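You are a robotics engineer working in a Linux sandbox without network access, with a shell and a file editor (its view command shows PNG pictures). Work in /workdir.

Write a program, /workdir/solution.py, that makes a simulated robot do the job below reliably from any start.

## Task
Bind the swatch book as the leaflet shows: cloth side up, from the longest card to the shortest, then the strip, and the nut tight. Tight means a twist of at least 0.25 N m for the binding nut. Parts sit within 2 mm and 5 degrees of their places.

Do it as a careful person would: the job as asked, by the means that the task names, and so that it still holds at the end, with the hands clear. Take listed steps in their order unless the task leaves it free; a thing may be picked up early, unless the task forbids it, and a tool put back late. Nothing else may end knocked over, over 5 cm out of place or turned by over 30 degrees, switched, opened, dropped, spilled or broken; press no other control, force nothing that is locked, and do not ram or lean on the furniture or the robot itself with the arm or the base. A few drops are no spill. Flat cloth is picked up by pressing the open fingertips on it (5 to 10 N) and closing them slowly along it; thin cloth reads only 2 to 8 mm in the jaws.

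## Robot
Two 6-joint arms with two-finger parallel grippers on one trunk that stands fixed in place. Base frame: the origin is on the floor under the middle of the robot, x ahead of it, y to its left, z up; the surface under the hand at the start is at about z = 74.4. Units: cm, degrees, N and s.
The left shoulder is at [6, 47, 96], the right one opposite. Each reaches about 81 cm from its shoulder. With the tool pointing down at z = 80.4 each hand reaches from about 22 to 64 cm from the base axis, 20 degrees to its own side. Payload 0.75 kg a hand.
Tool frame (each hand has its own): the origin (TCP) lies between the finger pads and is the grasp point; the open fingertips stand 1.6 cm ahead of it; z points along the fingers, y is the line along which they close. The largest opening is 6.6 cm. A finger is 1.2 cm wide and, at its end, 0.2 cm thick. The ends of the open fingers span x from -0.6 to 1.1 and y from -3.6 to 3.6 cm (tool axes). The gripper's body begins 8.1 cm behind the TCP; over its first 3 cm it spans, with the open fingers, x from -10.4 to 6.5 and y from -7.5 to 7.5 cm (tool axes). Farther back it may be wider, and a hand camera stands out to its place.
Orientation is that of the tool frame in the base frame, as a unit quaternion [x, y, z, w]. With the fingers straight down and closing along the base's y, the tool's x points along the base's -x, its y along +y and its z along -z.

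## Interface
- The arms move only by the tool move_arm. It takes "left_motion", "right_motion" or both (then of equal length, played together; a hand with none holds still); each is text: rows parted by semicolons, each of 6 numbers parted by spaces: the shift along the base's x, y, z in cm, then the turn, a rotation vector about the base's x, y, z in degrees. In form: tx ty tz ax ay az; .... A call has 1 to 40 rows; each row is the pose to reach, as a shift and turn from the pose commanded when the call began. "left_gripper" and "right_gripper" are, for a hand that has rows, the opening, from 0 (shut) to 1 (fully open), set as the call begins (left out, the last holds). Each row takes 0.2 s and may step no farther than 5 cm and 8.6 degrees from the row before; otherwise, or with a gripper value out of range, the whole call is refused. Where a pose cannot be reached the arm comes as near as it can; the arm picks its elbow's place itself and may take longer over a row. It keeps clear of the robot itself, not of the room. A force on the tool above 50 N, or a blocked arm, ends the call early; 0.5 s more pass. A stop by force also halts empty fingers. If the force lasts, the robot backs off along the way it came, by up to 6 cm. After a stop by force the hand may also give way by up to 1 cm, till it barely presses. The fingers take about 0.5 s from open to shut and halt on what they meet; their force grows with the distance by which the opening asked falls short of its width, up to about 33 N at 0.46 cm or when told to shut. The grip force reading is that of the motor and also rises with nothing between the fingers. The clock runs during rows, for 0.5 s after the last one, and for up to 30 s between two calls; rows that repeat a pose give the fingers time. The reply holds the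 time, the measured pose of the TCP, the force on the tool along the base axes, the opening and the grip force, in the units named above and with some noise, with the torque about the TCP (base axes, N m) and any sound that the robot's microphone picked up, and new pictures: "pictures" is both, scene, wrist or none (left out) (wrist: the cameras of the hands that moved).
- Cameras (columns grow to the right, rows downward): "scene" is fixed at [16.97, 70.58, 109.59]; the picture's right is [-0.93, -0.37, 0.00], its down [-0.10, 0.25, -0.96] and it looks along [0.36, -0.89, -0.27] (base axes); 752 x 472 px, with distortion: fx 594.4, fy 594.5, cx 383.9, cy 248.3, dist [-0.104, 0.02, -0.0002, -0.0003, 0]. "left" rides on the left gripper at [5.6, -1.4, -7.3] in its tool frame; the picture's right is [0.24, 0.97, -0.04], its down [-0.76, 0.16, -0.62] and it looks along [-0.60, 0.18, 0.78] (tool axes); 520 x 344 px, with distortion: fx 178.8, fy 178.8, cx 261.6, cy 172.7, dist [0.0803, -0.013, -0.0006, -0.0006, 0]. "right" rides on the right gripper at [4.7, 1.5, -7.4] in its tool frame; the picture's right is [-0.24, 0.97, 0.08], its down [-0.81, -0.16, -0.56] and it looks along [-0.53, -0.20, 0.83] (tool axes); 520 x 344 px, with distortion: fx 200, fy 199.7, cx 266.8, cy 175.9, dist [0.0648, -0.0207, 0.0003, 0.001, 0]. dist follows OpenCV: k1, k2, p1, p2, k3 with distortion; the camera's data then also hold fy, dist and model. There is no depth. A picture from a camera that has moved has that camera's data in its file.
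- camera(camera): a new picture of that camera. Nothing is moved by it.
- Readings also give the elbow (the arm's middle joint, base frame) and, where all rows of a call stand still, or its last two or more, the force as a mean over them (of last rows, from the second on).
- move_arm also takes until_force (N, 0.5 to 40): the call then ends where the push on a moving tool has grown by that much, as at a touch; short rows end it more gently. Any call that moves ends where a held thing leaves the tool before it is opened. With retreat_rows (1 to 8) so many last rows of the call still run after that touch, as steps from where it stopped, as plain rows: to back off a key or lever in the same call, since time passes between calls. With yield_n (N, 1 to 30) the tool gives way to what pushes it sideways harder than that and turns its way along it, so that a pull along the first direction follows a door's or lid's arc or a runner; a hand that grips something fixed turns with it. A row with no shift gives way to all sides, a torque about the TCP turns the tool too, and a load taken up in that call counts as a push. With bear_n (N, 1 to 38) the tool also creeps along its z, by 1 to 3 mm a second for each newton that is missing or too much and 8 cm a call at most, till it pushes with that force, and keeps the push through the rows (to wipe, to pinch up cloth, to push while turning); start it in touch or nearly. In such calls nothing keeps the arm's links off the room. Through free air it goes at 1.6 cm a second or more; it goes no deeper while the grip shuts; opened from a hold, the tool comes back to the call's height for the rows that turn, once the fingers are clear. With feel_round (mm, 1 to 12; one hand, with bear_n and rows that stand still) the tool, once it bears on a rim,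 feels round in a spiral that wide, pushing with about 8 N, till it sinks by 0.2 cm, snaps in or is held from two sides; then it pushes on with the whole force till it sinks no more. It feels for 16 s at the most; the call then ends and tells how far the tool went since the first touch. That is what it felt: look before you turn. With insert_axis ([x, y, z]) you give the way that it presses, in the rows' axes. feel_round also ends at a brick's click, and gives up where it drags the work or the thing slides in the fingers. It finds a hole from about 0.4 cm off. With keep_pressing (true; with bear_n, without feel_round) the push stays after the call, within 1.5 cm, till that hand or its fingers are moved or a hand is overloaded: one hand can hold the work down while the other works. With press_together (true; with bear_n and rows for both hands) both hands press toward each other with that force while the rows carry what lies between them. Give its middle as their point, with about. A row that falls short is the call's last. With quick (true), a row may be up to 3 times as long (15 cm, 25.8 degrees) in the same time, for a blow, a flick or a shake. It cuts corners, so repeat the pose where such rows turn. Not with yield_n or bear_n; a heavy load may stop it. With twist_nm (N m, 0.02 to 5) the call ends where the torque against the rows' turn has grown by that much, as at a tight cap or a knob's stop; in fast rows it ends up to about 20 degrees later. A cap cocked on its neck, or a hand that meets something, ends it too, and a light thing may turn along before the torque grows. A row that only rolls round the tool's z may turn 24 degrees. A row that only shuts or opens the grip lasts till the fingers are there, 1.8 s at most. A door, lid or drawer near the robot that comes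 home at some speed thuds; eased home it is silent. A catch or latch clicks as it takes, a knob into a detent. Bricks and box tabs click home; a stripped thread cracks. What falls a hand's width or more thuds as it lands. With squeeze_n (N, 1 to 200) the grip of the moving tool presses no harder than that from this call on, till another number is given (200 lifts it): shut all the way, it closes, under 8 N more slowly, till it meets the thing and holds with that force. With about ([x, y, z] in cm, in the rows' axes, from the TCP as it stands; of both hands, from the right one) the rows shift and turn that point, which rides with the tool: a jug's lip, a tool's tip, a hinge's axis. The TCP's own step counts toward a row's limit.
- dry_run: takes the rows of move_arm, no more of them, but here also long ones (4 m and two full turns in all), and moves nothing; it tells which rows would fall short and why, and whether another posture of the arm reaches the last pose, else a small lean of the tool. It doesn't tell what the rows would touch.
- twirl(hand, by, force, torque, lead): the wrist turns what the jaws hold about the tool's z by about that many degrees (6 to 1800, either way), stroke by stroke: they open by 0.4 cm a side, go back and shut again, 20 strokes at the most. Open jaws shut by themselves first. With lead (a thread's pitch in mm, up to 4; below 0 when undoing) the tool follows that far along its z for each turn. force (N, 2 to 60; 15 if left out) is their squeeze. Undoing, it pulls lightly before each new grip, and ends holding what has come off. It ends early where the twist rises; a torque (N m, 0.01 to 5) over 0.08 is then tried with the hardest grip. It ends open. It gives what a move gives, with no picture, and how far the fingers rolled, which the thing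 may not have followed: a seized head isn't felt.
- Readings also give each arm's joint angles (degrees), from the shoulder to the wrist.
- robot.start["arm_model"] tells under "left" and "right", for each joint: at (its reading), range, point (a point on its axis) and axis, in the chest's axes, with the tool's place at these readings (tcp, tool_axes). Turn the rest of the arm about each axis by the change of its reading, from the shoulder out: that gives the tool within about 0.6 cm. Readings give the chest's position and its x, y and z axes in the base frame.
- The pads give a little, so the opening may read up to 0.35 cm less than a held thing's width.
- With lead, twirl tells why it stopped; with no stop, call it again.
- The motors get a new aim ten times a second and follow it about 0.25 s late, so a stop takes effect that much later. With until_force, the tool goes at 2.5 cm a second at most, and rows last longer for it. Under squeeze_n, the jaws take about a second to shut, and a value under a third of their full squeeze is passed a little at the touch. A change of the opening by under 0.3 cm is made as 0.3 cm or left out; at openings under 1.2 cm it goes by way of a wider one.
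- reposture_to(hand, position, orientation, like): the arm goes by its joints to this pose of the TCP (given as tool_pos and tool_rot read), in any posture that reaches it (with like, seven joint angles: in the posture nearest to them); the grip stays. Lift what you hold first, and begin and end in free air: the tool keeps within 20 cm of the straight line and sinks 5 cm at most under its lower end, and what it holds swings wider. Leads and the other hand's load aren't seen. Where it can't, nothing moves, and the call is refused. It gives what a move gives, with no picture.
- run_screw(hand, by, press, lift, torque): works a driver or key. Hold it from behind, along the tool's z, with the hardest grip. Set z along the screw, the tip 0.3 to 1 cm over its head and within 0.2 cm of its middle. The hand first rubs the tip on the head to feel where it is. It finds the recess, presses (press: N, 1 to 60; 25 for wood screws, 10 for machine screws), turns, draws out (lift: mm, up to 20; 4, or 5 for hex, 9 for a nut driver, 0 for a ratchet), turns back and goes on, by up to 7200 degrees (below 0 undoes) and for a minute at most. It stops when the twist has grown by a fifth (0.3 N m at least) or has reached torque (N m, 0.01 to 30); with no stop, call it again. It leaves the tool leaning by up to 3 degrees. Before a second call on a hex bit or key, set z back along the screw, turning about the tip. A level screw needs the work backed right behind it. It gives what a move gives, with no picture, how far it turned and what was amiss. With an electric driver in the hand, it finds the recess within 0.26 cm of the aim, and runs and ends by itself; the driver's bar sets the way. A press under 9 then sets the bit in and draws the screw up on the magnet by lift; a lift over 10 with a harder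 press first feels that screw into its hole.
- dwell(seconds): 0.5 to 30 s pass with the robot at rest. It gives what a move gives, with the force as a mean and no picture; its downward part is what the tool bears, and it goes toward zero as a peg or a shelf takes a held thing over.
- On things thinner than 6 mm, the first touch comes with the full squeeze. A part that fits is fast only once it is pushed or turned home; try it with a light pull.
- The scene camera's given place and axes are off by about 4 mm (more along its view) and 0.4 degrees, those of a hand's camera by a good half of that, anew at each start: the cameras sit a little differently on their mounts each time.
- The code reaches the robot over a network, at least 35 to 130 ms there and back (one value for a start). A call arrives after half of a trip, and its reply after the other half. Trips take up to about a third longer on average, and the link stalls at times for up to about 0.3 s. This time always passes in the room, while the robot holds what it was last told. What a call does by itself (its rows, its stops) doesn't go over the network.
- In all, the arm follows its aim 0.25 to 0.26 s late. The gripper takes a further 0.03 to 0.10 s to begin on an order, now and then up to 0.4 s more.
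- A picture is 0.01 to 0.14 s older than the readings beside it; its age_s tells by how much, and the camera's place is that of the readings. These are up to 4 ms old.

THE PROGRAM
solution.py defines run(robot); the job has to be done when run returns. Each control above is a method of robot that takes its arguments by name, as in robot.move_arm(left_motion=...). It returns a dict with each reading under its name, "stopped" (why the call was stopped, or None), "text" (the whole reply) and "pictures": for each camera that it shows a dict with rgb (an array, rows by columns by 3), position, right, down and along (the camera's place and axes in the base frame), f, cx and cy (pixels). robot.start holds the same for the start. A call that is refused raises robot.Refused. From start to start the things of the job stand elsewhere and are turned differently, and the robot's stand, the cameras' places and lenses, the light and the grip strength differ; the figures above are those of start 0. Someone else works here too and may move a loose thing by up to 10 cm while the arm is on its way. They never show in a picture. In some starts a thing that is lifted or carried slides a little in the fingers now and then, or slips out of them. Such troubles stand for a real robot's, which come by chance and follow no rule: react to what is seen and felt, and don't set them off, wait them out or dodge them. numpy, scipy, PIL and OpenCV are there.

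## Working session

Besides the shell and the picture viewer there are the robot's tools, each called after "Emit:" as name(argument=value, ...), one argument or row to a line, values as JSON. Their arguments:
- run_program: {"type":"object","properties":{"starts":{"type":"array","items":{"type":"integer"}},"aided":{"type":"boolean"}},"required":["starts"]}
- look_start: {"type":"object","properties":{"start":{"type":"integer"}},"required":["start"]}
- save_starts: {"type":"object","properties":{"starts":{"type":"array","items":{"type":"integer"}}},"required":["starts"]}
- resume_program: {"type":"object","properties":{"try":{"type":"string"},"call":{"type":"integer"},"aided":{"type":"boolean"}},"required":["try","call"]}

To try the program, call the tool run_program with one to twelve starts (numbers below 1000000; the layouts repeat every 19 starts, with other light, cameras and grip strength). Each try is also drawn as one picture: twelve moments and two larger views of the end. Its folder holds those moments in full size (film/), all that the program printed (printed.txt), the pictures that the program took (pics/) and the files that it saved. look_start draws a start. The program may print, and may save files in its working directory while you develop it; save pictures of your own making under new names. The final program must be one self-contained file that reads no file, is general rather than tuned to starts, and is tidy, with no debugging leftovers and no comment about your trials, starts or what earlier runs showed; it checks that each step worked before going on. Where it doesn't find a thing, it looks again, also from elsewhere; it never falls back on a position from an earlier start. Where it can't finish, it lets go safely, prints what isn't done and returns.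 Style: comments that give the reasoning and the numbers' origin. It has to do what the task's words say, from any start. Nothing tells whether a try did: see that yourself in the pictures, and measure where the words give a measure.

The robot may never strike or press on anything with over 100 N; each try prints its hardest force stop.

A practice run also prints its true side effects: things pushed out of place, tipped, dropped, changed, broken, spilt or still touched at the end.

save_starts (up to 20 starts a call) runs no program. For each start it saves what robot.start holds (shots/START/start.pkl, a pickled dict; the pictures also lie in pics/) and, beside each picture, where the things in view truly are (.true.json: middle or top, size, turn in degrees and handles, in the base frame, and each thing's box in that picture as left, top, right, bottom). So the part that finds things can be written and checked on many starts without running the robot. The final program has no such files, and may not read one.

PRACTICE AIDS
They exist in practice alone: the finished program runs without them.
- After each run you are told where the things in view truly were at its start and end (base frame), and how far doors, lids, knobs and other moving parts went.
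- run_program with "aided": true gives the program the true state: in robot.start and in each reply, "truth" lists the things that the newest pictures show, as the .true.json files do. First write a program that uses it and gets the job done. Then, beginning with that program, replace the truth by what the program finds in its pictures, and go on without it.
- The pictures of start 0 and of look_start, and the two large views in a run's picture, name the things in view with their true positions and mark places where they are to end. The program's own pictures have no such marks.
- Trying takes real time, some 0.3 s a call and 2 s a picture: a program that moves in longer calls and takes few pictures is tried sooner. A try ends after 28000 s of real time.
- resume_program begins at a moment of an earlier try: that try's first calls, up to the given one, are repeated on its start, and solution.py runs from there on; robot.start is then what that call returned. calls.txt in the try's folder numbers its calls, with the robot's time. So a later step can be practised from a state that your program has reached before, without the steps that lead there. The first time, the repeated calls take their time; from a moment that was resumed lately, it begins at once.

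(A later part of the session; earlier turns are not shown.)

Emit:
run_program(
  starts=[38,39,40,41,42,43,44,45,46,47],
  aided=true,
)

```text
start 38: the program ran to its end; ended at 77 s after 42 calls; force stops 0; side effects: none; picture: runs/021_start38/film.png
truly, at the start (base frame, cm): swatch book back middle [48.1, -1.4, 76.6], turned -94.0 degrees; green satin swatch middle [55.0, -11.3, 76.3], turned -87.0 degrees; cream cotton swatch middle [43.7, 16.6, 76.3], turned 85.0 degrees; red satin swatch middle [57.8, -19.5, 76.3], turned 102.0 degrees; grey wool swatch middle [43.6, -19.8, 76.3], turned -87.0 degrees; purple lining swatch middle [58.8, 16.5, 76.3], turned -73.0 degrees; black crepe swatch middle [41.1, -11.3, 76.3], turned 97.0 degrees; binding strip middle [55.3, 7.7, 76.5], turned -88.0 degrees; binding nut middle [45.9, -27.9, 75.1], turned -15.0 degrees; card rest middle [50.0, 11.9, 75.3], turned -88.0 degrees; orange tray middle [56.3, -37.5, 75.7], turned -29.0 degrees; card rest middle [50.6, -15.6, 75.3], turned -87.0 degrees; tension nut middle [46.4, -60.9, 75.2], turned -57.0 degrees; bobbin winder middle [60.3, -58.5, 79.6], turned -122.0 degrees; jar lid middle [52.8, 33.7, 75.6], turned -106.0 degrees; nozzle slider middle [39.9, 43.7, 75.8], turned -78.0 degrees
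truly, at the end (base frame, cm): swatch book back middle [48.1, -1.4, 76.6], turned -94.0 degrees; green satin swatch middle [55.0, -11.3, 76.3], turned -87.0 degrees; cream cotton swatch middle [43.7, 16.6, 76.3], turned 85.0 degrees; red satin swatch middle [57.8, -19.5, 76.3], turned 102.0 degrees; grey wool swatch middle [43.6, -19.8, 76.3], turned -87.0 degrees; purple lining swatch middle [58.8, 16.5, 76.3], turned -73.0 degrees; black crepe swatch middle [41.1, -11.3, 76.3], turned 97.0 degrees; binding strip middle [55.3, 7.7, 76.5], turned -88.0 degrees; binding nut middle [45.9, -27.9, 75.1], turned -15.0 degrees; nozzle slider middle [39.9, 43.7, 75.8], turned -78.0 degrees; jar lid middle [52.8, 33.7, 75.6], turned -106.0 degrees; puffer bulb middle [53.6, 43.9, 77.4], turned -92.0 degrees; card rest middle [50.6, -15.6, 75.3], turned -87.0 degrees; orange tray middle [56.3, -37.5, 75.7], turned -29.0 degrees; hem marker foot middle [43.9, 60.2, 77.0], turned -88.0 degrees; card rest middle [50.0, 11.9, 75.3], turned -88.0 degrees

start 39: the program ran to its end; ended at 73 s after 42 calls; force stops 0; side effects: none; picture: runs/021_start39/film.png
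truly, at the start (base frame, cm): swatch book back middle [37.5, -3.2, 75.7], turned 109.0 degrees; green satin swatch middle [49.1, 22.1, 75.5], turned 98.0 degrees; cream cotton swatch middle [39.9, -18.1, 75.5], turned 98.0 degrees; red satin swatch middle [51.3, 14.2, 75.5], turned 98.0 degrees; grey wool swatch middle [35.5, 13.6, 75.5], turned 79.0 degrees; purple lining swatch middle [55.0, -16.1, 75.5], turned 103.0 degrees; black crepe swatch middle [33.3, 22.1, 75.5], turned 76.0 degrees; binding strip middle [51.5, -25.6, 75.7], turned -118.0 degrees; binding nut middle [46.0, -21.3, 74.8], turned 179.0 degrees; card rest middle [47.0, -21.5, 74.5], turned -82.0 degrees; orange tray middle [45.3, -41.8, 74.8], turned -45.0 degrees; card rest middle [43.8, 17.8, 74.5], turned -89.0 degrees; nozzle slider middle [33.0, 38.7, 74.9], turned -111.0 degrees; leaflet middle [75.9, -10.5, 86.7], turned -91.0 degrees; jar lid middle [46.4, 34.8, 74.8], turned -78.0 degrees
truly, at the end (base frame, cm): swatch book back middle [37.5, -3.2, 75.7], turned 109.0 degrees; green satin swatch middle [49.1, 22.1, 75.5], turned 98.0 degrees; cream cotton swatch middle [39.9, -18.1, 75.5], turned 98.0 degrees; red satin swatch middle [51.3, 14.2, 75.5], turned 98.0 degrees; grey wool swatch middle [35.5, 13.6, 75.5], turned 79.0 degrees; purple lining swatch middle [55.0, -16.1, 75.5], turned 103.0 degrees; black crepe swatch middle [33.3, 22.1, 75.5], turned 76.0 degrees; binding strip middle [51.5, -25.6, 75.7], turned -118.0 degrees; binding nut middle [46.0, -21.3, 74.8], turned 179.0 degrees; nozzle slider middle [33.0, 38.7, 74.9], turned -111.0 degrees; chalk jar middle [44.0, 47.1, 76.0], turned -59.0 degrees; orange tray middle [45.3, -41.8, 74.8], turned -45.0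 degrees; card rest middle [43.8, 17.8, 74.5], turned -89.0 degrees; tension nut middle [29.9, -59.3, 74.4], turned -140.0 degrees; card rest middle [47.0, -21.5, 74.5], turned -82.0 degrees; puffer bulb middle [57.2, 36.4, 76.4], turned -124.0 degrees

start 40: the program ran to its end; ended at 76 s after 42 calls; force stops 0; side effects: none; picture: runs/021_start40/film.png
truly, at the start (base frame, cm): swatch book back middle [47.7, 6.1, 75.8], turned -104.0 degrees; green satin swatch middle [47.1, 30.4, 75.6], turned 86.0 degrees; cream cotton swatch middle [34.3, -0.5, 75.6], turned -118.0 degrees; red satin swatch middle [48.5, 21.4, 75.6], turned -94.0 degrees; grey wool swatch middle [33.6, 22.6, 75.6], turned -91.0 degrees; purple lining swatch middle [48.6, -5.8, 75.6], turned 53.0 degrees; black crepe swatch middle [32.5, 31.9, 75.6], turned 94.0 degrees; binding strip middle [39.7, -11.6, 75.9], turned 0.0 degrees; binding nut middle [52.0, -18.3, 74.5], turned 145.0 degrees; card rest middle [41.6, 26.6, 74.6], turned -94.0 degrees; jar lid middle [44.6, 47.4, 75.0], turned -113.0 degrees; puffer bulb middle [54.4, 44.6, 76.8], turned -69.0 degrees; card rest middle [38.4, -7.3, 74.6], turned -110.0 degrees; chalk jar middle [48.8, 52.7, 76.3], turned -89.0 degrees; nozzle slider middle [37.4, 56.3, 75.2], turned -57.0 degrees; orange tray middle [36.4, -32.8, 75.1], turned -84.0 degrees
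truly, at the end (base frame, cm): swatch book back middle [47.7, 6.1, 75.8], turned -104.0 degrees; green satin swatch middle [47.1, 30.4, 75.6], turned 86.0 degrees; cream cotton swatch middle [34.3, -0.5, 75.6], turned -118.0 degrees; red satin swatch middle [48.5, 21.4, 75.6], turned -94.0 degrees; grey wool swatch middle [33.6, 22.6, 75.6], turned -91.0 degrees; purple lining swatch middle [48.6, -5.8, 75.6], turned 53.0 degrees; black crepe swatch middle [32.5, 31.9, 75.6], turned 94.0 degrees; binding strip middle [39.7, -11.6, 75.9], turned 0.0 degrees; binding nut middle [52.0, -18.3, 74.5], turned 145.0 degrees; orange tray middle [36.4, -32.8, 75.1], turned -84.0 degrees; tension nut middle [23.2, -46.4, 74.5], turned -94.0 degrees; card rest middle [41.6, 26.6, 74.6], turned -94.0 degrees; jar lid middle [44.6, 47.4, 75.0], turned -113.0 degrees; bobbin winder middle [37.5, -56.5, 78.7], turned -48.0 degrees; nozzle slider middle [37.4, 56.3, 75.2], turned -57.0 degrees; card rest middle [38.4, -7.3, 74.6], turned -110.0 degrees

start 41: the program ran to its end; ended at 74 s after 42 calls; force stops 0; side effects: none; picture: runs/021_start41/film.png
truly, at the start (base frame, cm): swatch book back middle [51.6, 4.0, 75.2], turned -92.0 degrees; green satin swatch middle [57.8, 23.4, 74.8], turned -114.0 degrees; cream cotton swatch middle [40.3, -10.6, 74.8], turned 79.0 degrees; red satin swatch middle [58.0, 14.0, 74.8], turned -112.0 degrees; grey wool swatch middle [43.3, 17.5, 74.8], turned 88.0 degrees; purple lining swatch middle [56.4, -11.9, 74.8], turned -90.0 degrees; black crepe swatch middle [43.5, 26.6, 74.8], turned 84.0 degrees; binding strip middle [50.2, -20.7, 75.0], turned 81.0 degrees; binding nut middle [36.6, -18.5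, 75.4], turned 123.0 degrees; card rest middle [46.5, -15.5, 73.8], turned -96.0 degrees; card rest middle [51.9, 20.2, 73.8], turned -104.0 degrees; orange tray middle [37.8, -38.9, 74.3], turned -95.0 degrees; jar lid middle [57.0, 36.4, 74.2], turned -57.0 degrees; chalk jar middle [54.5, 44.1, 75.4], turned -90.0 degrees; nozzle slider middle [46.5, 49.6, 74.3], turned -134.0 degrees; tension nut middle [33.0, -49.4, 73.8], turned -134.0 degrees
truly, at the end (base frame, cm): swatch book back middle [51.6, 4.0, 75.2], turned -92.0 degrees; green satin swatch middle [57.8, 23.4, 74.8], turned -114.0 degrees; cream cotton swatch middle [40.3, -10.6, 74.8], turned 79.0 degrees; red satin swatch middle [58.0, 14.0, 74.8], turned -112.0 degrees; grey wool swatch middle [43.3, 17.5, 74.8], turned 88.0 degrees; purple lining swatch middle [56.4, -11.9, 74.8], turned -90.0 degrees; black crepe swatch middle [43.5, 26.6, 74.8], turned 84.0 degrees; binding strip middle [50.2, -20.7, 75.0], turned 81.0 degrees; binding nut middle [36.6, -18.5, 75.4], turned 123.0 degrees; orange tray middle [37.8, -38.9, 74.3], turned -95.0 degrees; tension nut middle [33.0, -49.4, 73.8], turned -134.0 degrees; nozzle slider middle [46.5, 49.6, 74.3], turned -134.0 degrees; card rest middle [46.5, -15.5, 73.8], turned -96.0 degrees; card rest middle [51.9, 20.2, 73.8], turned -104.0 degrees; chalk jar middle [54.5, 44.1, 75.4], turned -90.0 degrees; jar lid middle [57.0, 36.4, 74.2], turned -57.0 degrees

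start 42: the program ran to its end; ended at 76 s after 42 calls; force stops 0; side effects: none; picture: runs/021_start42/film.png
truly, at the start (base frame, cm): swatch book back middle [46.1, -11.9, 76.0], turned -108.0 degrees; green satin swatch middle [59.6, 2.5, 75.8], turned 73.0 degrees; cream cotton swatch middle [40.0, -20.3, 75.8], turned -107.0 degrees; red satin swatch middle [58.9, -7.4, 75.8], turned -108.0 degrees; grey wool swatch middle [44.2, -2.5, 75.8], turned -109.0 degrees; purple lining swatch middle [55.5, -23.9, 75.8], turned 85.0 degrees; black crepe swatch middle [44.9, 7.0, 75.8], turned 64.0 degrees; binding strip middle [51.9, -31.3, 76.1], turned 173.0 degrees; binding nut middle [42.4, -41.7, 74.7], turned 174.0 degrees; card rest middle [45.5, -26.3, 74.8], turned -104.0 degrees; card rest middle [53.5, -0.5, 74.8], turned -108.0 degrees; orange tray middle [41.3, -52.2, 75.3], turned -84.0 degrees; chalk jar middle [49.3, 26.4, 76.4], turned -57.0 degrees; jar lid middle [54.5, 22.5, 75.2], turned -52.0 degrees; nozzle slider middle [45.4, 33.8, 75.3], turned -142.0 degrees
truly, at the end (base frame, cm): swatch book back middle [46.1, -11.9, 76.0], turned -108.0 degrees; green satin swatch middle [59.6, 2.5, 75.8], turned 73.0 degrees; cream cotton swatch middle [40.0, -20.3, 75.8], turned -107.0 degrees; red satin swatch middle [58.9, -7.4, 75.8], turned -108.0 degrees; grey wool swatch middle [44.2, -2.5, 75.8], turned -109.0 degrees; purple lining swatch middle [55.5, -23.9, 75.8], turned 85.0 degrees; black crepe swatch middle [44.9, 7.0, 75.8], turned 64.0 degrees; binding strip middle [51.9, -31.3, 76.1], turned 173.0 degrees; binding nut middle [42.4, -41.7, 74.7], turned 174.0 degrees; card rest middle [45.5, -26.3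, 74.8], turned -104.0 degrees; chalk jar middle [49.3, 26.4, 76.4], turned -57.0 degrees; orange tray middle [41.3, -52.2, 75.3], turned -84.0 degrees; jar lid middle [54.5, 22.5, 75.2], turned -52.0 degrees; tension nut middle [26.3, -66.5, 74.7], turned -47.0 degrees

start 43: the program ran to its end; ended at 76 s after 42 calls; force stops 0; side effects: none; picture: runs/021_start43/film.png
truly, at the start (base frame, cm): swatch book back middle [43.4, -12.8, 76.7], turned -75.0 degrees; green satin swatch middle [55.2, 8.8, 76.2], turned 57.0 degrees; cream cotton swatch middle [41.6, -25.0, 76.2], turned -104.0 degrees; red satin swatch middle [50.9, 0.5, 76.2], turned -127.0 degrees; grey wool swatch middle [39.8, 10.1, 76.2], turned -138.0 degrees; purple lining swatch middle [57.0, -26.4, 76.2], turned 94.0 degrees; black crepe swatch middle [43.4, 18.8, 76.2], turned -138.0 degrees; binding strip middle [52.2, -34.2, 76.4], turned -152.0 degrees; binding nut middle [30.2, -24.0, 75.2], turned -13.0 degrees; card rest middle [48.0, -30.0, 75.2], turned -96.0 degrees; orange tray middle [37.8, -52.5, 75.7], turned -107.0 degrees; card rest middle [48.6, 8.7, 75.2], turned -130.0 degrees; jar lid middle [48.0, 26.3, 75.7], turned -108.0 degrees; nozzle slider middle [43.5, 34.9, 75.8], turned -95.0 degrees
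truly, at the end (base frame, cm): swatch book back middle [43.4, -12.8, 76.7], turned -75.0 degrees; green satin swatch middle [55.2, 8.8, 76.2], turned 57.0 degrees; cream cotton swatch middle [41.6, -25.0, 76.2], turned -104.0 degrees; red satin swatch middle [50.9, 0.5, 76.2], turned -127.0 degrees; grey wool swatch middle [39.8, 10.1, 76.2], turned -138.0 degrees; purple lining swatch middle [57.0, -26.4, 76.2], turned 94.0 degrees; black crepe swatch middle [43.4, 18.8, 76.2], turned -138.0 degrees; binding strip middle [52.2, -34.2, 76.4], turned -152.0 degrees; binding nut middle [30.2, -24.0, 75.2], turned -13.0 degrees; nozzle slider middle [43.5, 34.9, 75.8], turned -95.0 degrees; orange tray middle [37.8, -52.5, 75.7], turned -107.0 degrees; card rest middle [48.0, -30.0, 75.2], turned -96.0 degrees; jar lid middle [48.0, 26.3, 75.7], turned -108.0 degrees; tension nut middle [30.0, -65.9, 75.3], turned -52.0 degrees; chalk jar middle [58.2, 35.1, 76.9], turned -111.0 degrees; card rest middle [48.6, 8.7, 75.2], turned -130.0 degrees

start 44: the program ran to its end; ended at 74 s after 42 calls; force stops 0; side effects: none; picture: runs/021_start44/film.png
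truly, at the start (base frame, cm): swatch book back middle [47.3, -3.1, 75.2], turned -67.0 degrees; green satin swatch middle [51.9, 19.0, 74.7], turned 93.0 degrees; cream cotton swatch middle [39.5, -20.4, 74.7], turned 89.0 degrees; red satin swatch middle [53.0, 9.5, 74.7], turned 99.0 degrees; grey wool swatch middle [39.2, 8.8, 74.7], turned 102.0 degrees; purple lining swatch middle [54.5, -19.8, 74.7], turned -81.0 degrees; black crepe swatch middle [37.4, 19.0, 74.7], turned 81.0 degrees; binding strip middle [52.3, -28.4, 74.9], turned -124.0 degrees; binding nut middle [57.4, -27.8, 75.3], turned -36.0 degrees; card rest middle [46.2, -24.6, 73.8], turned -87.0 degrees; card rest middle [46.7, 14.0, 73.8], turned -90.0 degrees; jar lid middle [46.7, 31.6, 74.3], turned -40.0 degrees; nozzle slider middle [34.9, 35.1, 74.4], turned -80.0 degrees; puffer bulb middle [52.9, 30.7, 76.0], turned -95.0 degrees; orange tray middle [50.9, -45.4, 74.3], turned -123.0 degrees; chalk jar middle [51.9, 41.1, 75.5], turned -90.0 degrees
truly, at the end (base frame, cm): swatch book back middle [47.3, -3.1, 75.2], turned -67.0 degrees; green satin swatch middle [51.9, 19.0, 74.7], turned 93.0 degrees; cream cotton swatch middle [39.5, -20.4, 74.7], turned 89.0 degrees; red satin swatch middle [53.0, 9.5, 74.7], turned 99.0 degrees; grey wool swatch middle [39.2, 8.8, 74.7], turned 102.0 degrees; purple lining swatch middle [54.5, -19.8, 74.7], turned -81.0 degrees; black crepe swatch middle [37.4, 19.0, 74.7], turned 81.0 degrees; binding strip middle [52.3, -28.4, 74.9], turned -124.0 degrees; binding nut middle [57.4, -27.8, 75.3], turned -36.0 degrees; nozzle slider middle [34.9, 35.1, 74.4], turned -80.0 degrees; jar lid middle [46.7, 31.6, 74.3], turned -40.0 degrees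; card rest middle [46.2, -24.6, 73.8], turned -87.0 degrees; tension nut middle [34.0, -58.9, 73.8], turned -124.0 degrees; puffer bulb middle [52.9, 30.7, 76.0], turned -95.0 degrees; chalk jar middle [51.9, 41.1, 75.5], turned -90.0 degrees; orange tray middle [50.9, -45.4, 74.3], turned -123.0 degrees

start 45: the program ran to its end; ended at 75 s after 42 calls; force stops 0; side effects: none; picture: runs/021_start45/film.png
truly, at the start (base frame, cm): swatch book back middle [48.2, -7.9, 75.6], turned -88.0 degrees; green satin swatch middle [55.9, 17.0, 75.2], turned -79.0 degrees; cream cotton swatch middle [44.5, -23.2, 75.2], turned -89.0 degrees; red satin swatch middle [58.8, 8.1, 75.2], turned -84.0 degrees; grey wool swatch middle [44.3, 6.3, 75.2], turned -90.0 degrees; purple lining swatch middle [59.5, -22.2, 75.2], turned 101.0 degrees; black crepe swatch middle [41.6, 15.4, 75.2], turned 94.0 degrees; binding strip middle [56.7, -31.8, 75.5], turned -87.0 degrees; binding nut middle [32.3, -0.2, 74.2], turned -177.0 degrees; card rest middle [51.6, 12.1, 74.3], turned -84.0 degrees; jar lid middle [50.8, 25.6, 74.7], turned -69.0 degrees; nozzle slider middle [39.0, 38.1, 74.9], turned -34.0 degrees; chalk jar middle [50.5, 34.5, 76.0], turned -119.0 degrees; card rest middle [51.1, -27.3, 74.3], turned -87.0 degrees; puffer bulb middle [60.6, 30.9, 76.4], turned -31.0 degrees
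truly, at the end (base frame, cm): swatch book back middle [48.2, -7.9, 75.6], turned -88.0 degrees; green satin swatch middle [55.9, 17.0, 75.2], turned -79.0 degrees; cream cotton swatch middle [44.5, -23.2, 75.2], turned -89.0 degrees; red satin swatch middle [58.8, 8.1, 75.2], turned -84.0 degrees; grey wool swatch middle [44.3, 6.3, 75.2], turned -90.0 degrees; purple lining swatch middle [59.5, -22.2, 75.2], turned 101.0 degrees; black crepe swatch middle [41.6, 15.4, 75.2], turned 94.0 degrees; binding strip middle [56.7, -31.8, 75.5], turned -87.0 degrees; binding nut middle [32.3, -0.2, 74.2], turned -177.0 degrees; nozzle slider middle [39.0, 38.1, 74.9], turned -34.0 degrees; chalk jar middle [50.5, 34.5, 76.0], turned -119.0 degrees; jar lid middle [50.8, 25.6, 74.7], turned -69.0 degrees; card rest middle [51.1, -27.3, 74.3], turned -87.0 degrees; orange tray middle [48.6, -49.3, 74.8], turned -90.0 degrees; hem marker foot middle [50.8, 51.2, 76.1], turned -90.0 degrees; puffer bulb middle [60.6, 30.9, 76.4], turned -31.0 degrees

start 46: the program ran to its end; ended at 77 s after 42 calls; force stops 0; side effects: none; picture: runs/021_start46/film.png
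truly, at the start (base frame, cm): swatch book back middle [45.9, 4.9, 77.0], turned -95.0 degrees; green satin swatch middle [47.3, 29.3, 76.7], turned -61.0 degrees; cream cotton swatch middle [39.8, -10.6, 76.7], turned -69.0 degrees; red satin swatch middle [51.9, 20.8, 76.7], turned -76.0 degrees; grey wool swatch middle [38.7, 15.8, 76.7], turned 116.0 degrees; purple lining swatch middle [53.4, -4.0, 76.7], turned 107.0 degrees; black crepe swatch middle [33.3, 23.8, 76.7], turned -85.0 degrees; binding strip middle [55.0, -14.8, 77.0], turned -128.0 degrees; binding nut middle [38.4, -17.1, 76.1], turned -94.0 degrees; card rest middle [44.2, 23.0, 75.8], turned -70.0 degrees; card rest middle [47.3, -12.0, 75.8], turned -68.0 degrees; orange tray middle [41.4, -32.8, 76.1], turned -37.0 degrees; puffer bulb middle [48.9, 44.4, 77.9], turned -125.0 degrees; nozzle slider middle [32.3, 46.6, 76.3], turned -80.0 degrees; jar lid middle [41.9, 48.1, 76.2], turned -91.0 degrees; tension nut middle [35.6, -45.0, 75.7], turned -97.0 degrees
truly, at the end (base frame, cm): swatch book back middle [45.9, 4.9, 77.0], turned -95.0 degrees; green satin swatch middle [47.3, 29.3, 76.7], turned -61.0 degrees; cream cotton swatch middle [39.8, -10.6, 76.7], turned -69.0 degrees; red satin swatch middle [51.9, 20.8, 76.7], turned -76.0 degrees; grey wool swatch middle [38.7, 15.8, 76.7], turned 116.0 degrees; purple lining swatch middle [53.4, -4.0, 76.7], turned 107.0 degrees; black crepe swatch middle [33.3, 23.8, 76.7], turned -85.0 degrees; binding strip middle [55.0, -14.8, 77.0], turned -128.0 degrees; binding nut middle [38.4, -17.1, 76.1], turned -94.0 degrees; nozzle slider middle [32.3, 46.6, 76.3], turned -80.0 degrees; tension nut middle [35.6, -45.0, 75.7],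 turned -97.0 degrees; orange tray middle [41.4, -32.8, 76.1], turned -37.0 degrees; jar lid middle [41.9, 48.1, 76.2], turned -91.0 degrees; card rest middle [44.2, 23.0, 75.8], turned -70.0 degrees; puffer bulb middle [48.9, 44.4, 77.9], turned -125.0 degrees; chalk jar middle [37.8, 56.3, 77.4], turned -142.0 degrees

start 47: the program ran to its end; ended at 75 s after 42 calls; force stops 0; side effects: none; picture: runs/021_start47/film.png
truly, at the start (base frame, cm): swatch book back middle [34.8, 7.9, 76.8], turned -80.0 degrees; green satin swatch middle [30.2, -11.6, 76.6], turned 77.0 degrees; cream cotton swatch middle [42.4, 19.5, 76.6], turned -95.0 degrees; red satin swatch middle [29.4, -2.8, 76.6], turned -110.0 degrees; grey wool swatch middle [44.3, -5.5, 76.6], turned -104.0 degrees; purple lining swatch middle [26.8, 18.8, 76.6], turned 98.0 degrees; black crepe swatch middle [44.8, -14.3, 76.6], turned 88.0 degrees; binding strip middle [29.7, 28.4, 76.8], turned -97.0 degrees; binding nut middle [24.3, -21.3, 75.5], turned 96.0 degrees; card rest middle [35.6, 23.6, 75.7], turned 93.0 degrees; card rest middle [35.9, -8.3, 75.7], turned 78.0 degrees; leaflet middle [66.7, 15.0, 89.0], turned -75.0 degrees; orange tray middle [29.9, -35.3, 76.1], turned -122.0 degrees; puffer bulb middle [37.9, 46.3, 77.9], turned -78.0 degrees; jar lid middle [30.8, 45.5, 76.1], turned -50.0 degrees; chalk jar middle [38.9, 53.4, 77.4], turned -140.0 degrees
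truly, at the end (base frame, cm): swatch book back middle [34.8, 7.9, 76.8], turned -80.0 degrees; green satin swatch middle [30.2, -11.6, 76.6], turned 77.0 degrees; cream cotton swatch middle [42.4, 19.5, 76.6], turned -95.0 degrees; red satin swatch middle [29.4, -2.8, 76.6], turned -110.0 degrees; grey wool swatch middle [44.3, -5.5, 76.6], turned -104.0 degrees; purple lining swatch middle [26.8, 18.8, 76.6], turned 98.0 degrees; black crepe swatch middle [44.8, -14.3, 76.6], turned 88.0 degrees; binding strip middle [29.7, 28.4, 76.8], turned -97.0 degrees; binding nut middle [24.3, -21.3, 75.5], turned 96.0 degrees; orange tray middle [29.9, -35.3, 76.1], turned -122.0 degrees; jar lid middle [30.8, 45.5, 76.1], turned -50.0 degrees; card rest middle [35.6, 23.6, 75.7], turned 93.0 degrees; puffer bulb middle [37.9, 46.3, 77.9], turned -78.0 degrees; tension nut middle [26.5, -52.8, 75.6], turned -111.0 degrees; bobbin winder middle [38.0, -51.9, 79.6], turned -99.0 degrees; nozzle slider middle [27.4, 54.5, 76.3], turned -139.0 degrees
```

Emit:
run_program(
  starts=[48,49,50,51,52,53,54,55,56],
  aided=true,
)

```text
start 48: the program ran to its end; ended at 76 s after 42 calls; force stops 0; side effects: none; picture: runs/022_start48/film.png
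truly, at the start (base frame, cm): swatch book back middle [45.5, 7.2, 76.2], turned -82.0 degrees; green satin swatch middle [56.3, -7.8, 76.0], turned -110.0 degrees; cream cotton swatch middle [44.0, 25.7, 76.0], turned -80.0 degrees; red satin swatch middle [55.1, -17.4, 76.0], turned 69.0 degrees; grey wool swatch middle [41.5, -12.4, 76.0], turned -104.0 degrees; purple lining swatch middle [58.5, 27.0, 76.0], turned -84.0 degrees; black crepe swatch middle [42.6, -3.0, 76.0], turned -104.0 degrees; binding strip middle [57.2, 17.2, 76.2], turned -154.0 degrees; binding nut middle [34.3, -14.8, 74.8], turned 38.0 degrees; card rest middle [50.7, 21.2, 75.0], turned -84.0 degrees; card rest middle [50.3, -10.5, 75.0], turned -109.0 degrees; orange tray middle [43.4, -31.0, 75.4], turned -91.0 degrees; nozzle slider middle [35.4, 44.9, 75.5], turned -45.0 degrees; jar lid middle [44.9, 44.6, 75.3], turned -40.0 degrees; puffer bulb middle [56.2, 43.1, 77.1], turned -76.0 degrees
truly, at the end (base frame, cm): swatch book back middle [45.5, 7.2, 76.2], turned -82.0 degrees; green satin swatch middle [56.3, -7.8, 76.0], turned -110.0 degrees; cream cotton swatch middle [44.0, 25.7, 76.0], turned -80.0 degrees; red satin swatch middle [55.1, -17.4, 76.0], turned 69.0 degrees; grey wool swatch middle [41.5, -12.4, 76.0], turned -104.0 degrees; purple lining swatch middle [58.5, 27.0, 76.0], turned -84.0 degrees; black crepe swatch middle [42.6, -3.0, 76.0], turned -104.0 degrees; binding strip middle [57.2, 17.2, 76.2], turned -154.0 degrees; binding nut middle [34.3, -14.8, 74.8], turned 38.0 degrees; nozzle slider middle [35.4, 44.9, 75.5], turned -45.0 degrees; tension nut middle [35.7, -48.1, 74.8], turned -136.0 degrees; orange tray middle [43.4, -31.0, 75.4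], turned -91.0 degrees; jar lid middle [44.9, 44.6, 75.3], turned -40.0 degrees; card rest middle [50.7, 21.2, 75.0], turned -84.0 degrees; chalk jar middle [51.6, 51.7, 76.6], turned -96.0 degrees; puffer bulb middle [56.2, 43.1, 77.1], turned -76.0 degrees

start 49: the program ran to its end; ended at 73 s after 42 calls; force stops 0; side effects: none; picture: runs/022_start49/film.png
truly, at the start (base frame, cm): swatch book back middle [38.1, -6.6, 75.2], turned -101.0 degrees; green satin swatch middle [38.0, 14.8, 74.8], turned 97.0 degrees; cream cotton swatch middle [27.3, -23.5, 74.8], turned 89.0 degrees; red satin swatch middle [39.4, 4.8, 74.8], turned 95.0 degrees; grey wool swatch middle [25.6, 4.7, 74.8], turned 94.0 degrees; purple lining swatch middle [41.6, -27.5, 74.8], turned 64.0 degrees; black crepe swatch middle [23.7, 14.8, 74.8], turned 85.0 degrees; binding strip middle [35.8, -34.9, 75.1], turned -105.0 degrees; binding nut middle [43.6, -23.2, 73.7], turned -110.0 degrees; card rest middle [33.0, 9.8, 73.8], turned -91.0 degrees; card rest middle [32.0, -29.0, 73.8], turned -105.0 degrees; leaflet middle [62.4, -23.9, 86.7], turned -99.0 degrees; jar lid middle [43.4, 27.0, 74.2], turned -146.0 degrees; orange tray middle [24.1, -47.8, 74.3], turned -46.0 degrees; chalk jar middle [36.2, 34.5, 75.4], turned -118.0 degrees; puffer bulb middle [50.2, 33.8, 75.8], turned -106.0 degrees
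truly, at the end (base frame, cm): swatch book back middle [38.1, -6.6, 75.2], turned -101.0 degrees; green satin swatch middle [38.0, 14.8, 74.8], turned 97.0 degrees; cream cotton swatch middle [27.3, -23.5, 74.8], turned 89.0 degrees; red satin swatch middle [39.4, 4.8, 74.8], turned 95.0 degrees; grey wool swatch middle [25.6, 4.7, 74.8], turned 94.0 degrees; purple lining swatch middle [41.6, -27.5, 74.8], turned 64.0 degrees; black crepe swatch middle [23.7, 14.8, 74.8], turned 85.0 degrees; binding strip middle [35.8, -34.9, 75.1], turned -105.0 degrees; binding nut middle [43.6, -23.2, 73.7], turned -110.0 degrees; nozzle slider middle [29.5, 39.4, 74.3], turned -139.0 degrees; chalk jar middle [36.2, 34.5, 75.4], turned -118.0 degrees; card rest middle [32.0, -29.0, 73.8], turned -105.0 degrees; orange tray middle [24.1, -47.8, 74.3], turned -46.0 degrees; jar lid middle [43.4, 27.0, 74.2], turned -146.0 degrees; puffer bulb middle [50.2, 33.8, 75.8], turned -106.0 degrees; card rest middle [33.0, 9.8, 73.8], turned -91.0 degrees

start 50: the program ran to its end; ended at 75 s after 42 calls; force stops 0; side effects: none; picture: runs/022_start50/film.png
truly, at the start (base frame, cm): swatch book back middle [43.1, -0.9, 76.7], turned -72.0 degrees; green satin swatch middle [44.1, 23.3, 76.5], turned 93.0 degrees; cream cotton swatch middle [33.9, -18.0, 76.5], turned 99.0 degrees; red satin swatch middle [47.7, 14.0, 76.5], turned -79.0 degrees; grey wool swatch middle [32.2, 12.3, 76.5], turned -77.0 degrees; purple lining swatch middle [49.1, -15.8, 76.5], turned 100.0 degrees; black crepe swatch middle [29.3, 21.4, 76.5], turned 87.0 degrees; binding strip middle [46.4, -26.6, 76.7], turned -74.0 degrees; binding nut middle [37.9, -22.0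, 75.9], turned -126.0 degrees; card rest middle [40.9, -21.8, 75.5], turned -80.0 degrees; card rest middle [39.6, 18.1, 75.5], turned -84.0 degrees; jar lid middle [37.1, 34.2, 75.9], turned -114.0 degrees; orange tray middle [39.2, -43.7, 75.9], turned -131.0 degrees; leaflet middle [71.7, -0.2, 88.0], turned -95.0 degrees
truly, at the end (base frame, cm): swatch book back middle [43.1, -0.9, 76.7], turned -72.0 degrees; green satin swatch middle [44.1, 23.3, 76.5], turned 93.0 degrees; cream cotton swatch middle [33.9, -18.0, 76.5], turned 99.0 degrees; red satin swatch middle [47.7, 14.0, 76.5], turned -79.0 degrees; grey wool swatch middle [32.2, 12.3, 76.5], turned -77.0 degrees; purple lining swatch middle [49.1, -15.8, 76.5], turned 100.0 degrees; black crepe swatch middle [29.3, 21.4, 76.5], turned 87.0 degrees; binding strip middle [46.4, -26.6, 76.7], turned -74.0 degrees; binding nut middle [37.9, -22.0, 75.9], turned -126.0 degrees; nozzle slider middle [27.5, 44.5, 76.1], turned -134.0 degrees; jar lid middle [37.1, 34.2, 75.9], turned -114.0 degrees; chalk jar middle [37.4, 47.5, 77.2], turned -64.0 degrees; orange tray middle [39.2, -43.7, 75.9], turned -131.0 degrees; card rest middle [40.9, -21.8, 75.5], turned -80.0 degrees; tension nut middle [33.6, -52.9, 75.4], turned -146.0 degrees; card rest middle [39.6, 18.1, 75.5], turned -84.0 degrees

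start 51: the program ran to its end; ended at 74 s after 42 calls; force stops 0; side effects: none; picture: runs/022_start51/film.png
truly, at the start (base frame, cm): swatch book back middle [41.9, -0.2, 76.6], turned 111.0 degrees; green satin swatch middle [53.2, 24.8, 76.3], turned 84.0 degrees; cream cotton swatch middle [43.5, -16.0, 76.3], turned 126.0 degrees; red satin swatch middle [55.2, 14.5, 76.3], turned 85.0 degrees; grey wool swatch middle [39.0, 15.9, 76.3], turned 92.0 degrees; purple lining swatch middle [57.3, -7.5, 76.3], turned 116.0 degrees; black crepe swatch middle [36.8, 25.4, 76.3], turned 102.0 degrees; binding strip middle [59.2, -17.6, 76.6], turned -147.0 degrees; binding nut middle [31.4, -16.5, 75.3], turned -176.0 degrees; card rest middle [51.7, -16.4, 75.4], turned -60.0 degrees; orange tray middle [43.0, -40.1, 75.9], turned -92.0 degrees; card rest middle [47.5, 19.8, 75.4], turned -94.0 degrees; nozzle slider middle [34.7, 41.4, 76.0], turned -84.0 degrees; tension nut middle [38.7, -55.1, 75.3], turned -65.0 degrees; jar lid middle [46.9, 44.7, 75.9], turned -44.0 degrees
truly, at the end (base frame, cm): swatch book back middle [41.9, -0.2, 76.6], turned 111.0 degrees; green satin swatch middle [53.2, 24.8, 76.3], turned 84.0 degrees; cream cotton swatch middle [43.5, -16.0, 76.3], turned 126.0 degrees; red satin swatch middle [55.2, 14.5, 76.3], turned 85.0 degrees; grey wool swatch middle [39.0, 15.9, 76.3], turned 92.0 degrees; purple lining swatch middle [57.3, -7.5, 76.3], turned 116.0 degrees; black crepe swatch middle [36.8, 25.4, 76.3], turned 102.0 degrees; binding strip middle [59.2, -17.6, 76.6], turned -147.0 degrees; binding nut middle [31.4, -16.5, 75.3], turned -176.0 degrees; nozzle slider middle [34.7, 41.4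, 76.0], turned -84.0 degrees; orange tray middle [43.0, -40.1, 75.9], turned -92.0 degrees; chalk jar middle [42.5, 50.4, 77.1], turned -54.0 degrees; jar lid middle [46.9, 44.7, 75.9], turned -44.0 degrees; card rest middle [47.5, 19.8, 75.4], turned -94.0 degrees; puffer bulb middle [53.0, 47.8, 77.5], turned -109.0 degrees; hem marker foot middle [40.6, 61.7, 77.2], turned -30.0 degrees

start 52: the program ran to its end; ended at 73 s after 42 calls; force stops 0; side effects: none; picture: runs/022_start52/film.png
truly, at the start (base frame, cm): swatch book back middle [40.5, -6.1, 76.9], turned -88.0 degrees; green satin swatch middle [45.8, 4.4, 76.4], turned 84.0 degrees; cream cotton swatch middle [35.1, -29.0, 76.4], turned 97.0 degrees; red satin swatch middle [32.5, -19.2, 76.4], turned 88.0 degrees; grey wool swatch middle [48.3, -17.9, 76.4], turned 105.0 degrees; purple lining swatch middle [29.9, 4.3, 76.4], turned 93.0 degrees; black crepe swatch middle [50.5, -26.9, 76.4], turned 82.0 degrees; binding strip middle [33.9, 12.4, 76.7], turned -27.0 degrees; binding nut middle [23.6, -16.2, 75.4], turned -74.0 degrees; card rest middle [39.3, 8.8, 75.5], turned 91.0 degrees; card rest middle [40.0, -23.3, 75.5], turned 96.0 degrees; orange tray middle [25.8, -49.7, 76.0], turned -62.0 degrees; jar lid middle [37.9, 24.4, 76.0], turned -102.0 degrees; leaflet middle [68.7, -1.9, 87.8], turned -90.0 degrees; puffer bulb middle [51.0, 27.9, 77.7], turned -141.0 degrees; tension nut middle [24.7, -66.0, 75.5], turned -59.0 degrees
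truly, at the end (base frame, cm): swatch book back middle [40.5, -6.1, 76.9], turned -88.0 degrees; green satin swatch middle [45.8, 4.4, 76.4], turned 84.0 degrees; cream cotton swatch middle [35.1, -29.0, 76.4], turned 97.0 degrees; red satin swatch middle [32.5, -19.2, 76.4], turned 88.0 degrees; grey wool swatch middle [48.3, -17.9, 76.4], turned 105.0 degrees; purple lining swatch middle [29.9, 4.3, 76.4], turned 93.0 degrees; black crepe swatch middle [50.5, -26.9, 76.4], turned 82.0 degrees; binding strip middle [33.9, 12.4, 76.7], turned -27.0 degrees; binding nut middle [23.6, -16.2, 75.4], turned -74.0 degrees; nozzle slider middle [27.8, 34.4, 76.1], turned -136.0 degrees; orange tray middle [25.8, -49.7, 76.0], turned -62.0 degrees; jar lid middle [37.9, 24.4, 76.0], turned -102.0 degrees; chalk jar middle [42.9, 37.4, 77.2], turned -95.0 degrees; card rest middle [40.0, -23.3, 75.5], turned 96.0 degrees; puffer bulb middle [51.0, 27.9, 77.7], turned -141.0 degrees; card rest middle [39.3, 8.8, 75.5], turned 91.0 degrees

start 53: the program ran to its end; ended at 76 s after 42 calls; force stops 0; side effects: none; picture: runs/022_start53/film.png
truly, at the start (base frame, cm): swatch book back middle [39.6, 6.5, 75.9], turned -92.0 degrees; green satin swatch middle [50.7, -3.2, 75.7], turned -74.0 degrees; cream cotton swatch middle [37.7, 23.8, 75.7], turned -86.0 degrees; red satin swatch middle [54.1, -11.1, 75.7], turned -89.0 degrees; grey wool swatch middle [38.2, -13.7, 75.7], turned -74.0 degrees; purple lining swatch middle [54.6, 25.7, 75.7], turned 92.0 degrees; black crepe swatch middle [35.0, -5.7, 75.7], turned 87.0 degrees; binding strip middle [52.7, 17.6, 75.9], turned -10.0 degrees; binding nut middle [31.5, -12.2, 75.1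], turned 148.0 degrees; orange tray middle [41.7, -27.6, 75.3], turned -144.0 degrees; card rest middle [46.0, -8.3, 74.8], turned -81.0 degrees; card rest middle [45.0, 20.2, 74.8], turned -82.0 degrees; tension nut middle [35.5, -43.0, 74.7], turned -77.0 degrees; jar lid middle [41.1, 42.8, 75.2], turned -31.0 degrees; bobbin winder middle [49.0, -54.5, 78.7], turned -117.0 degrees; chalk jar middle [45.4, 47.6, 76.5], turned -50.0 degrees
truly, at the end (base frame, cm): swatch book back middle [39.6, 6.5, 75.9], turned -92.0 degrees; green satin swatch middle [50.7, -3.2, 75.7], turned -74.0 degrees; cream cotton swatch middle [37.7, 23.8, 75.7], turned -86.0 degrees; red satin swatch middle [54.1, -11.1, 75.7], turned -89.0 degrees; grey wool swatch middle [38.2, -13.7, 75.7], turned -74.0 degrees; purple lining swatch middle [54.6, 25.7, 75.7], turned 92.0 degrees; black crepe swatch middle [35.0, -5.7, 75.7], turned 87.0 degrees; binding strip middle [52.7, 17.6, 75.9], turned -10.0 degrees; binding nut middle [31.5, -12.2, 75.1], turned 148.0 degrees; tension nut middle [35.5, -43.0, 74.7], turned -77.0 degrees; jar lid middle [41.1, 42.8, 75.2], turned -31.0 degrees; orange tray middle [41.7, -27.6, 75.3], turned -144.0 degrees; nozzle slider middle [36.0, 55.8, 75.4], turned -94.0 degrees; card rest middle [45.0, 20.2, 74.8], turned -82.0 degrees; bobbin winder middle [49.0, -54.5, 78.7], turned -117.0 degrees; card rest middle [46.0, -8.3, 74.8], turned -81.0 degrees

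start 54: the program ran to its end; ended at 72 s after 42 calls; force stops 0; side effects: none; picture: runs/022_start54/film.png
truly, at the start (base frame, cm): swatch book back middle [35.9, 1.1, 75.8], turned -93.0 degrees; green satin swatch middle [44.0, 22.1, 75.6], turned 74.0 degrees; cream cotton swatch middle [34.7, -11.8, 75.6], turned 92.0 degrees; red satin swatch middle [42.2, 12.3, 75.6], turned -110.0 degrees; grey wool swatch middle [28.8, 16.7, 75.6], turned 82.0 degrees; purple lining swatch middle [48.4, -10.4, 75.6], turned -83.0 degrees; black crepe swatch middle [30.0, 25.6, 75.6], turned -109.0 degrees; binding strip middle [48.3, -19.2, 75.9], turned 158.0 degrees; binding nut middle [44.7, -26.8, 74.5], turned -150.0 degrees; card rest middle [40.9, -15.9, 74.7], turned -85.0 degrees; card rest middle [37.7, 18.8, 74.7], turned -107.0 degrees; puffer bulb middle [50.1, 39.7, 76.8], turned -115.0 degrees; jar lid middle [33.2, 42.8, 75.1], turned -112.0 degrees; chalk jar middle [41.6, 49.5, 76.3], turned -86.0 degrees; orange tray middle [41.4, -40.9, 75.2], turned -148.0 degrees; leaflet middle [66.7, -4.9, 87.7], turned -86.0 degrees
truly, at the end (base frame, cm): swatch book back middle [35.9, 1.1, 75.8], turned -93.0 degrees; green satin swatch middle [44.0, 22.1, 75.6], turned 74.0 degrees; cream cotton swatch middle [34.7, -11.8, 75.6], turned 92.0 degrees; red satin swatch middle [42.2, 12.3, 75.6], turned -110.0 degrees; grey wool swatch middle [28.8, 16.7, 75.6], turned 82.0 degrees; purple lining swatch middle [48.4, -10.4, 75.6], turned -83.0 degrees; black crepe swatch middle [30.0, 25.6, 75.6], turned -109.0 degrees; binding strip middle [48.3, -19.2, 75.9], turned 158.0 degrees; binding nut middle [44.7, -26.8, 74.5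], turned -150.0 degrees; nozzle slider middle [26.3, 45.2, 75.2], turned -91.0 degrees; jar lid middle [33.2, 42.8, 75.1], turned -112.0 degrees; orange tray middle [41.4, -40.9, 75.2], turned -148.0 degrees; card rest middle [37.7, 18.8, 74.7], turned -107.0 degrees; tension nut middle [33.0, -56.1, 74.6], turned -32.0 degrees; puffer bulb middle [50.1, 39.7, 76.8], turned -115.0 degrees; card rest middle [40.9, -15.9, 74.7], turned -85.0 degrees

start 55: the program ran to its end; ended at 76 s after 42 calls; force stops 0; side effects: none; picture: runs/022_start55/film.png
truly, at the start (base frame, cm): swatch book back middle [49.6, 4.2, 76.2], turned -87.0 degrees; green satin swatch middle [57.1, 24.0, 75.8], turned -97.0 degrees; cream cotton swatch middle [43.5, -6.4, 75.8], turned 85.0 degrees; red satin swatch middle [59.4, 15.3, 75.8], turned 91.0 degrees; grey wool swatch middle [43.5, 15.2, 75.8], turned 86.0 degrees; purple lining swatch middle [58.2, -9.0, 75.8], turned 86.0 degrees; black crepe swatch middle [41.4, 24.1, 75.8], turned 76.0 degrees; binding strip middle [51.4, -17.3, 76.0], turned -117.0 degrees; binding nut middle [55.3, -23.6, 74.7], turned 46.0 degrees; card rest middle [48.9, -11.5, 74.8], turned -101.0 degrees; card rest middle [51.7, 19.4, 74.8], turned -89.0 degrees; orange tray middle [47.0, -33.7, 75.3], turned -136.0 degrees; nozzle slider middle [40.5, 44.0, 75.2], turned -47.0 degrees; puffer bulb middle [58.7, 39.6, 76.7], turned -40.0 degrees
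truly, at the end (base frame, cm): swatch book back middle [49.6, 4.2, 76.2], turned -87.0 degrees; green satin swatch middle [57.1, 24.0, 75.8], turned -97.0 degrees; cream cotton swatch middle [43.5, -6.4, 75.8], turned 85.0 degrees; red satin swatch middle [59.4, 15.3, 75.8], turned 91.0 degrees; grey wool swatch middle [43.5, 15.2, 75.8], turned 86.0 degrees; purple lining swatch middle [58.2, -9.0, 75.8], turned 86.0 degrees; black crepe swatch middle [41.4, 24.1, 75.8], turned 76.0 degrees; binding strip middle [51.4, -17.3, 76.0], turned -117.0 degrees; binding nut middle [55.3, -23.6, 74.7], turned 46.0 degrees; nozzle slider middle [40.5, 44.0, 75.2], turned -47.0 degrees; tension nut middle [31.8, -51.2, 74.7], turned -129.0 degrees; orange tray middle [47.0, -33.7, 75.3], turned -136.0 degrees; card rest middle [51.7, 19.4, 74.8], turned -89.0 degrees; jar lid middle [54.8, 45.3, 75.1], turned -147.0 degrees; card rest middle [48.9, -11.5, 74.8], turned -101.0 degrees; puffer bulb middle [58.7, 39.6, 76.7], turned -40.0 degrees

start 56: the program ran to its end; ended at 77 s after 42 calls; force stops 0; side effects: none; picture: runs/022_start56/film.png
truly, at the start (base frame, cm): swatch book back middle [32.5, -0.9, 75.3], turned 87.0 degrees; green satin swatch middle [48.5, -18.1, 75.0], turned 86.0 degrees; cream cotton swatch middle [29.3, 20.6, 75.0], turned 95.0 degrees; red satin swatch middle [50.0, -27.6, 75.0], turned 81.0 degrees; grey wool swatch middle [34.3, -25.7, 75.0], turned 80.0 degrees; purple lining swatch middle [45.6, 21.4, 75.0], turned -92.0 degrees; black crepe swatch middle [32.7, -17.0, 75.0], turned -103.0 degrees; binding strip middle [43.0, 12.8, 75.3], turned -84.0 degrees; binding nut middle [51.8, 5.0, 73.9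], turned 95.0 degrees; card rest middle [36.7, 16.5, 74.0], turned -84.0 degrees; card rest middle [42.8, -22.2, 74.0], turned -94.0 degrees; jar lid middle [40.6, 34.0, 74.3], turned -130.0 degrees; nozzle slider middle [28.7, 38.6, 74.5], turned -43.0 degrees; leaflet middle [70.5, 1.8, 87.0], turned -87.0 degrees; orange tray middle [34.9, -43.5, 74.3], turned -104.0 degrees; chalk jar middle [36.2, 44.3, 75.6], turned -64.0 degrees
truly, at the end (base frame, cm): swatch book back middle [32.5, -0.9, 75.3], turned 87.0 degrees; green satin swatch middle [48.5, -18.1, 75.0], turned 86.0 degrees; cream cotton swatch middle [29.3, 20.6, 75.0], turned 95.0 degrees; red satin swatch middle [50.0, -27.6, 75.0], turned 81.0 degrees; grey wool swatch middle [34.3, -25.7, 75.0], turned 80.0 degrees; purple lining swatch middle [45.6, 21.4, 75.0], turned -92.0 degrees; black crepe swatch middle [32.7, -17.0, 75.0], turned -103.0 degrees; binding strip middle [43.0, 12.8, 75.3], turned -84.0 degrees; binding nut middle [51.8, 5.0, 73.9], turned 95.0 degrees; nozzle slider middle [28.7, 38.6, 74.5], turned -43.0 degrees; orange tray middle [34.9, -43.5, 74.3], turned -104.0 degrees; chalk jar middle [36.2, 44.3, 75.6], turned -64.0 degrees; jar lid middle [40.6, 34.0, 74.3], turned -130.0 degrees; puffer bulb middle [42.9, 45.3, 76.0], turned -37.0 degrees; card rest middle [36.7, 16.5, 74.0], turned -84.0 degrees; card rest middle [42.8, -22.2, 74.0], turned -94.0 degrees
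```

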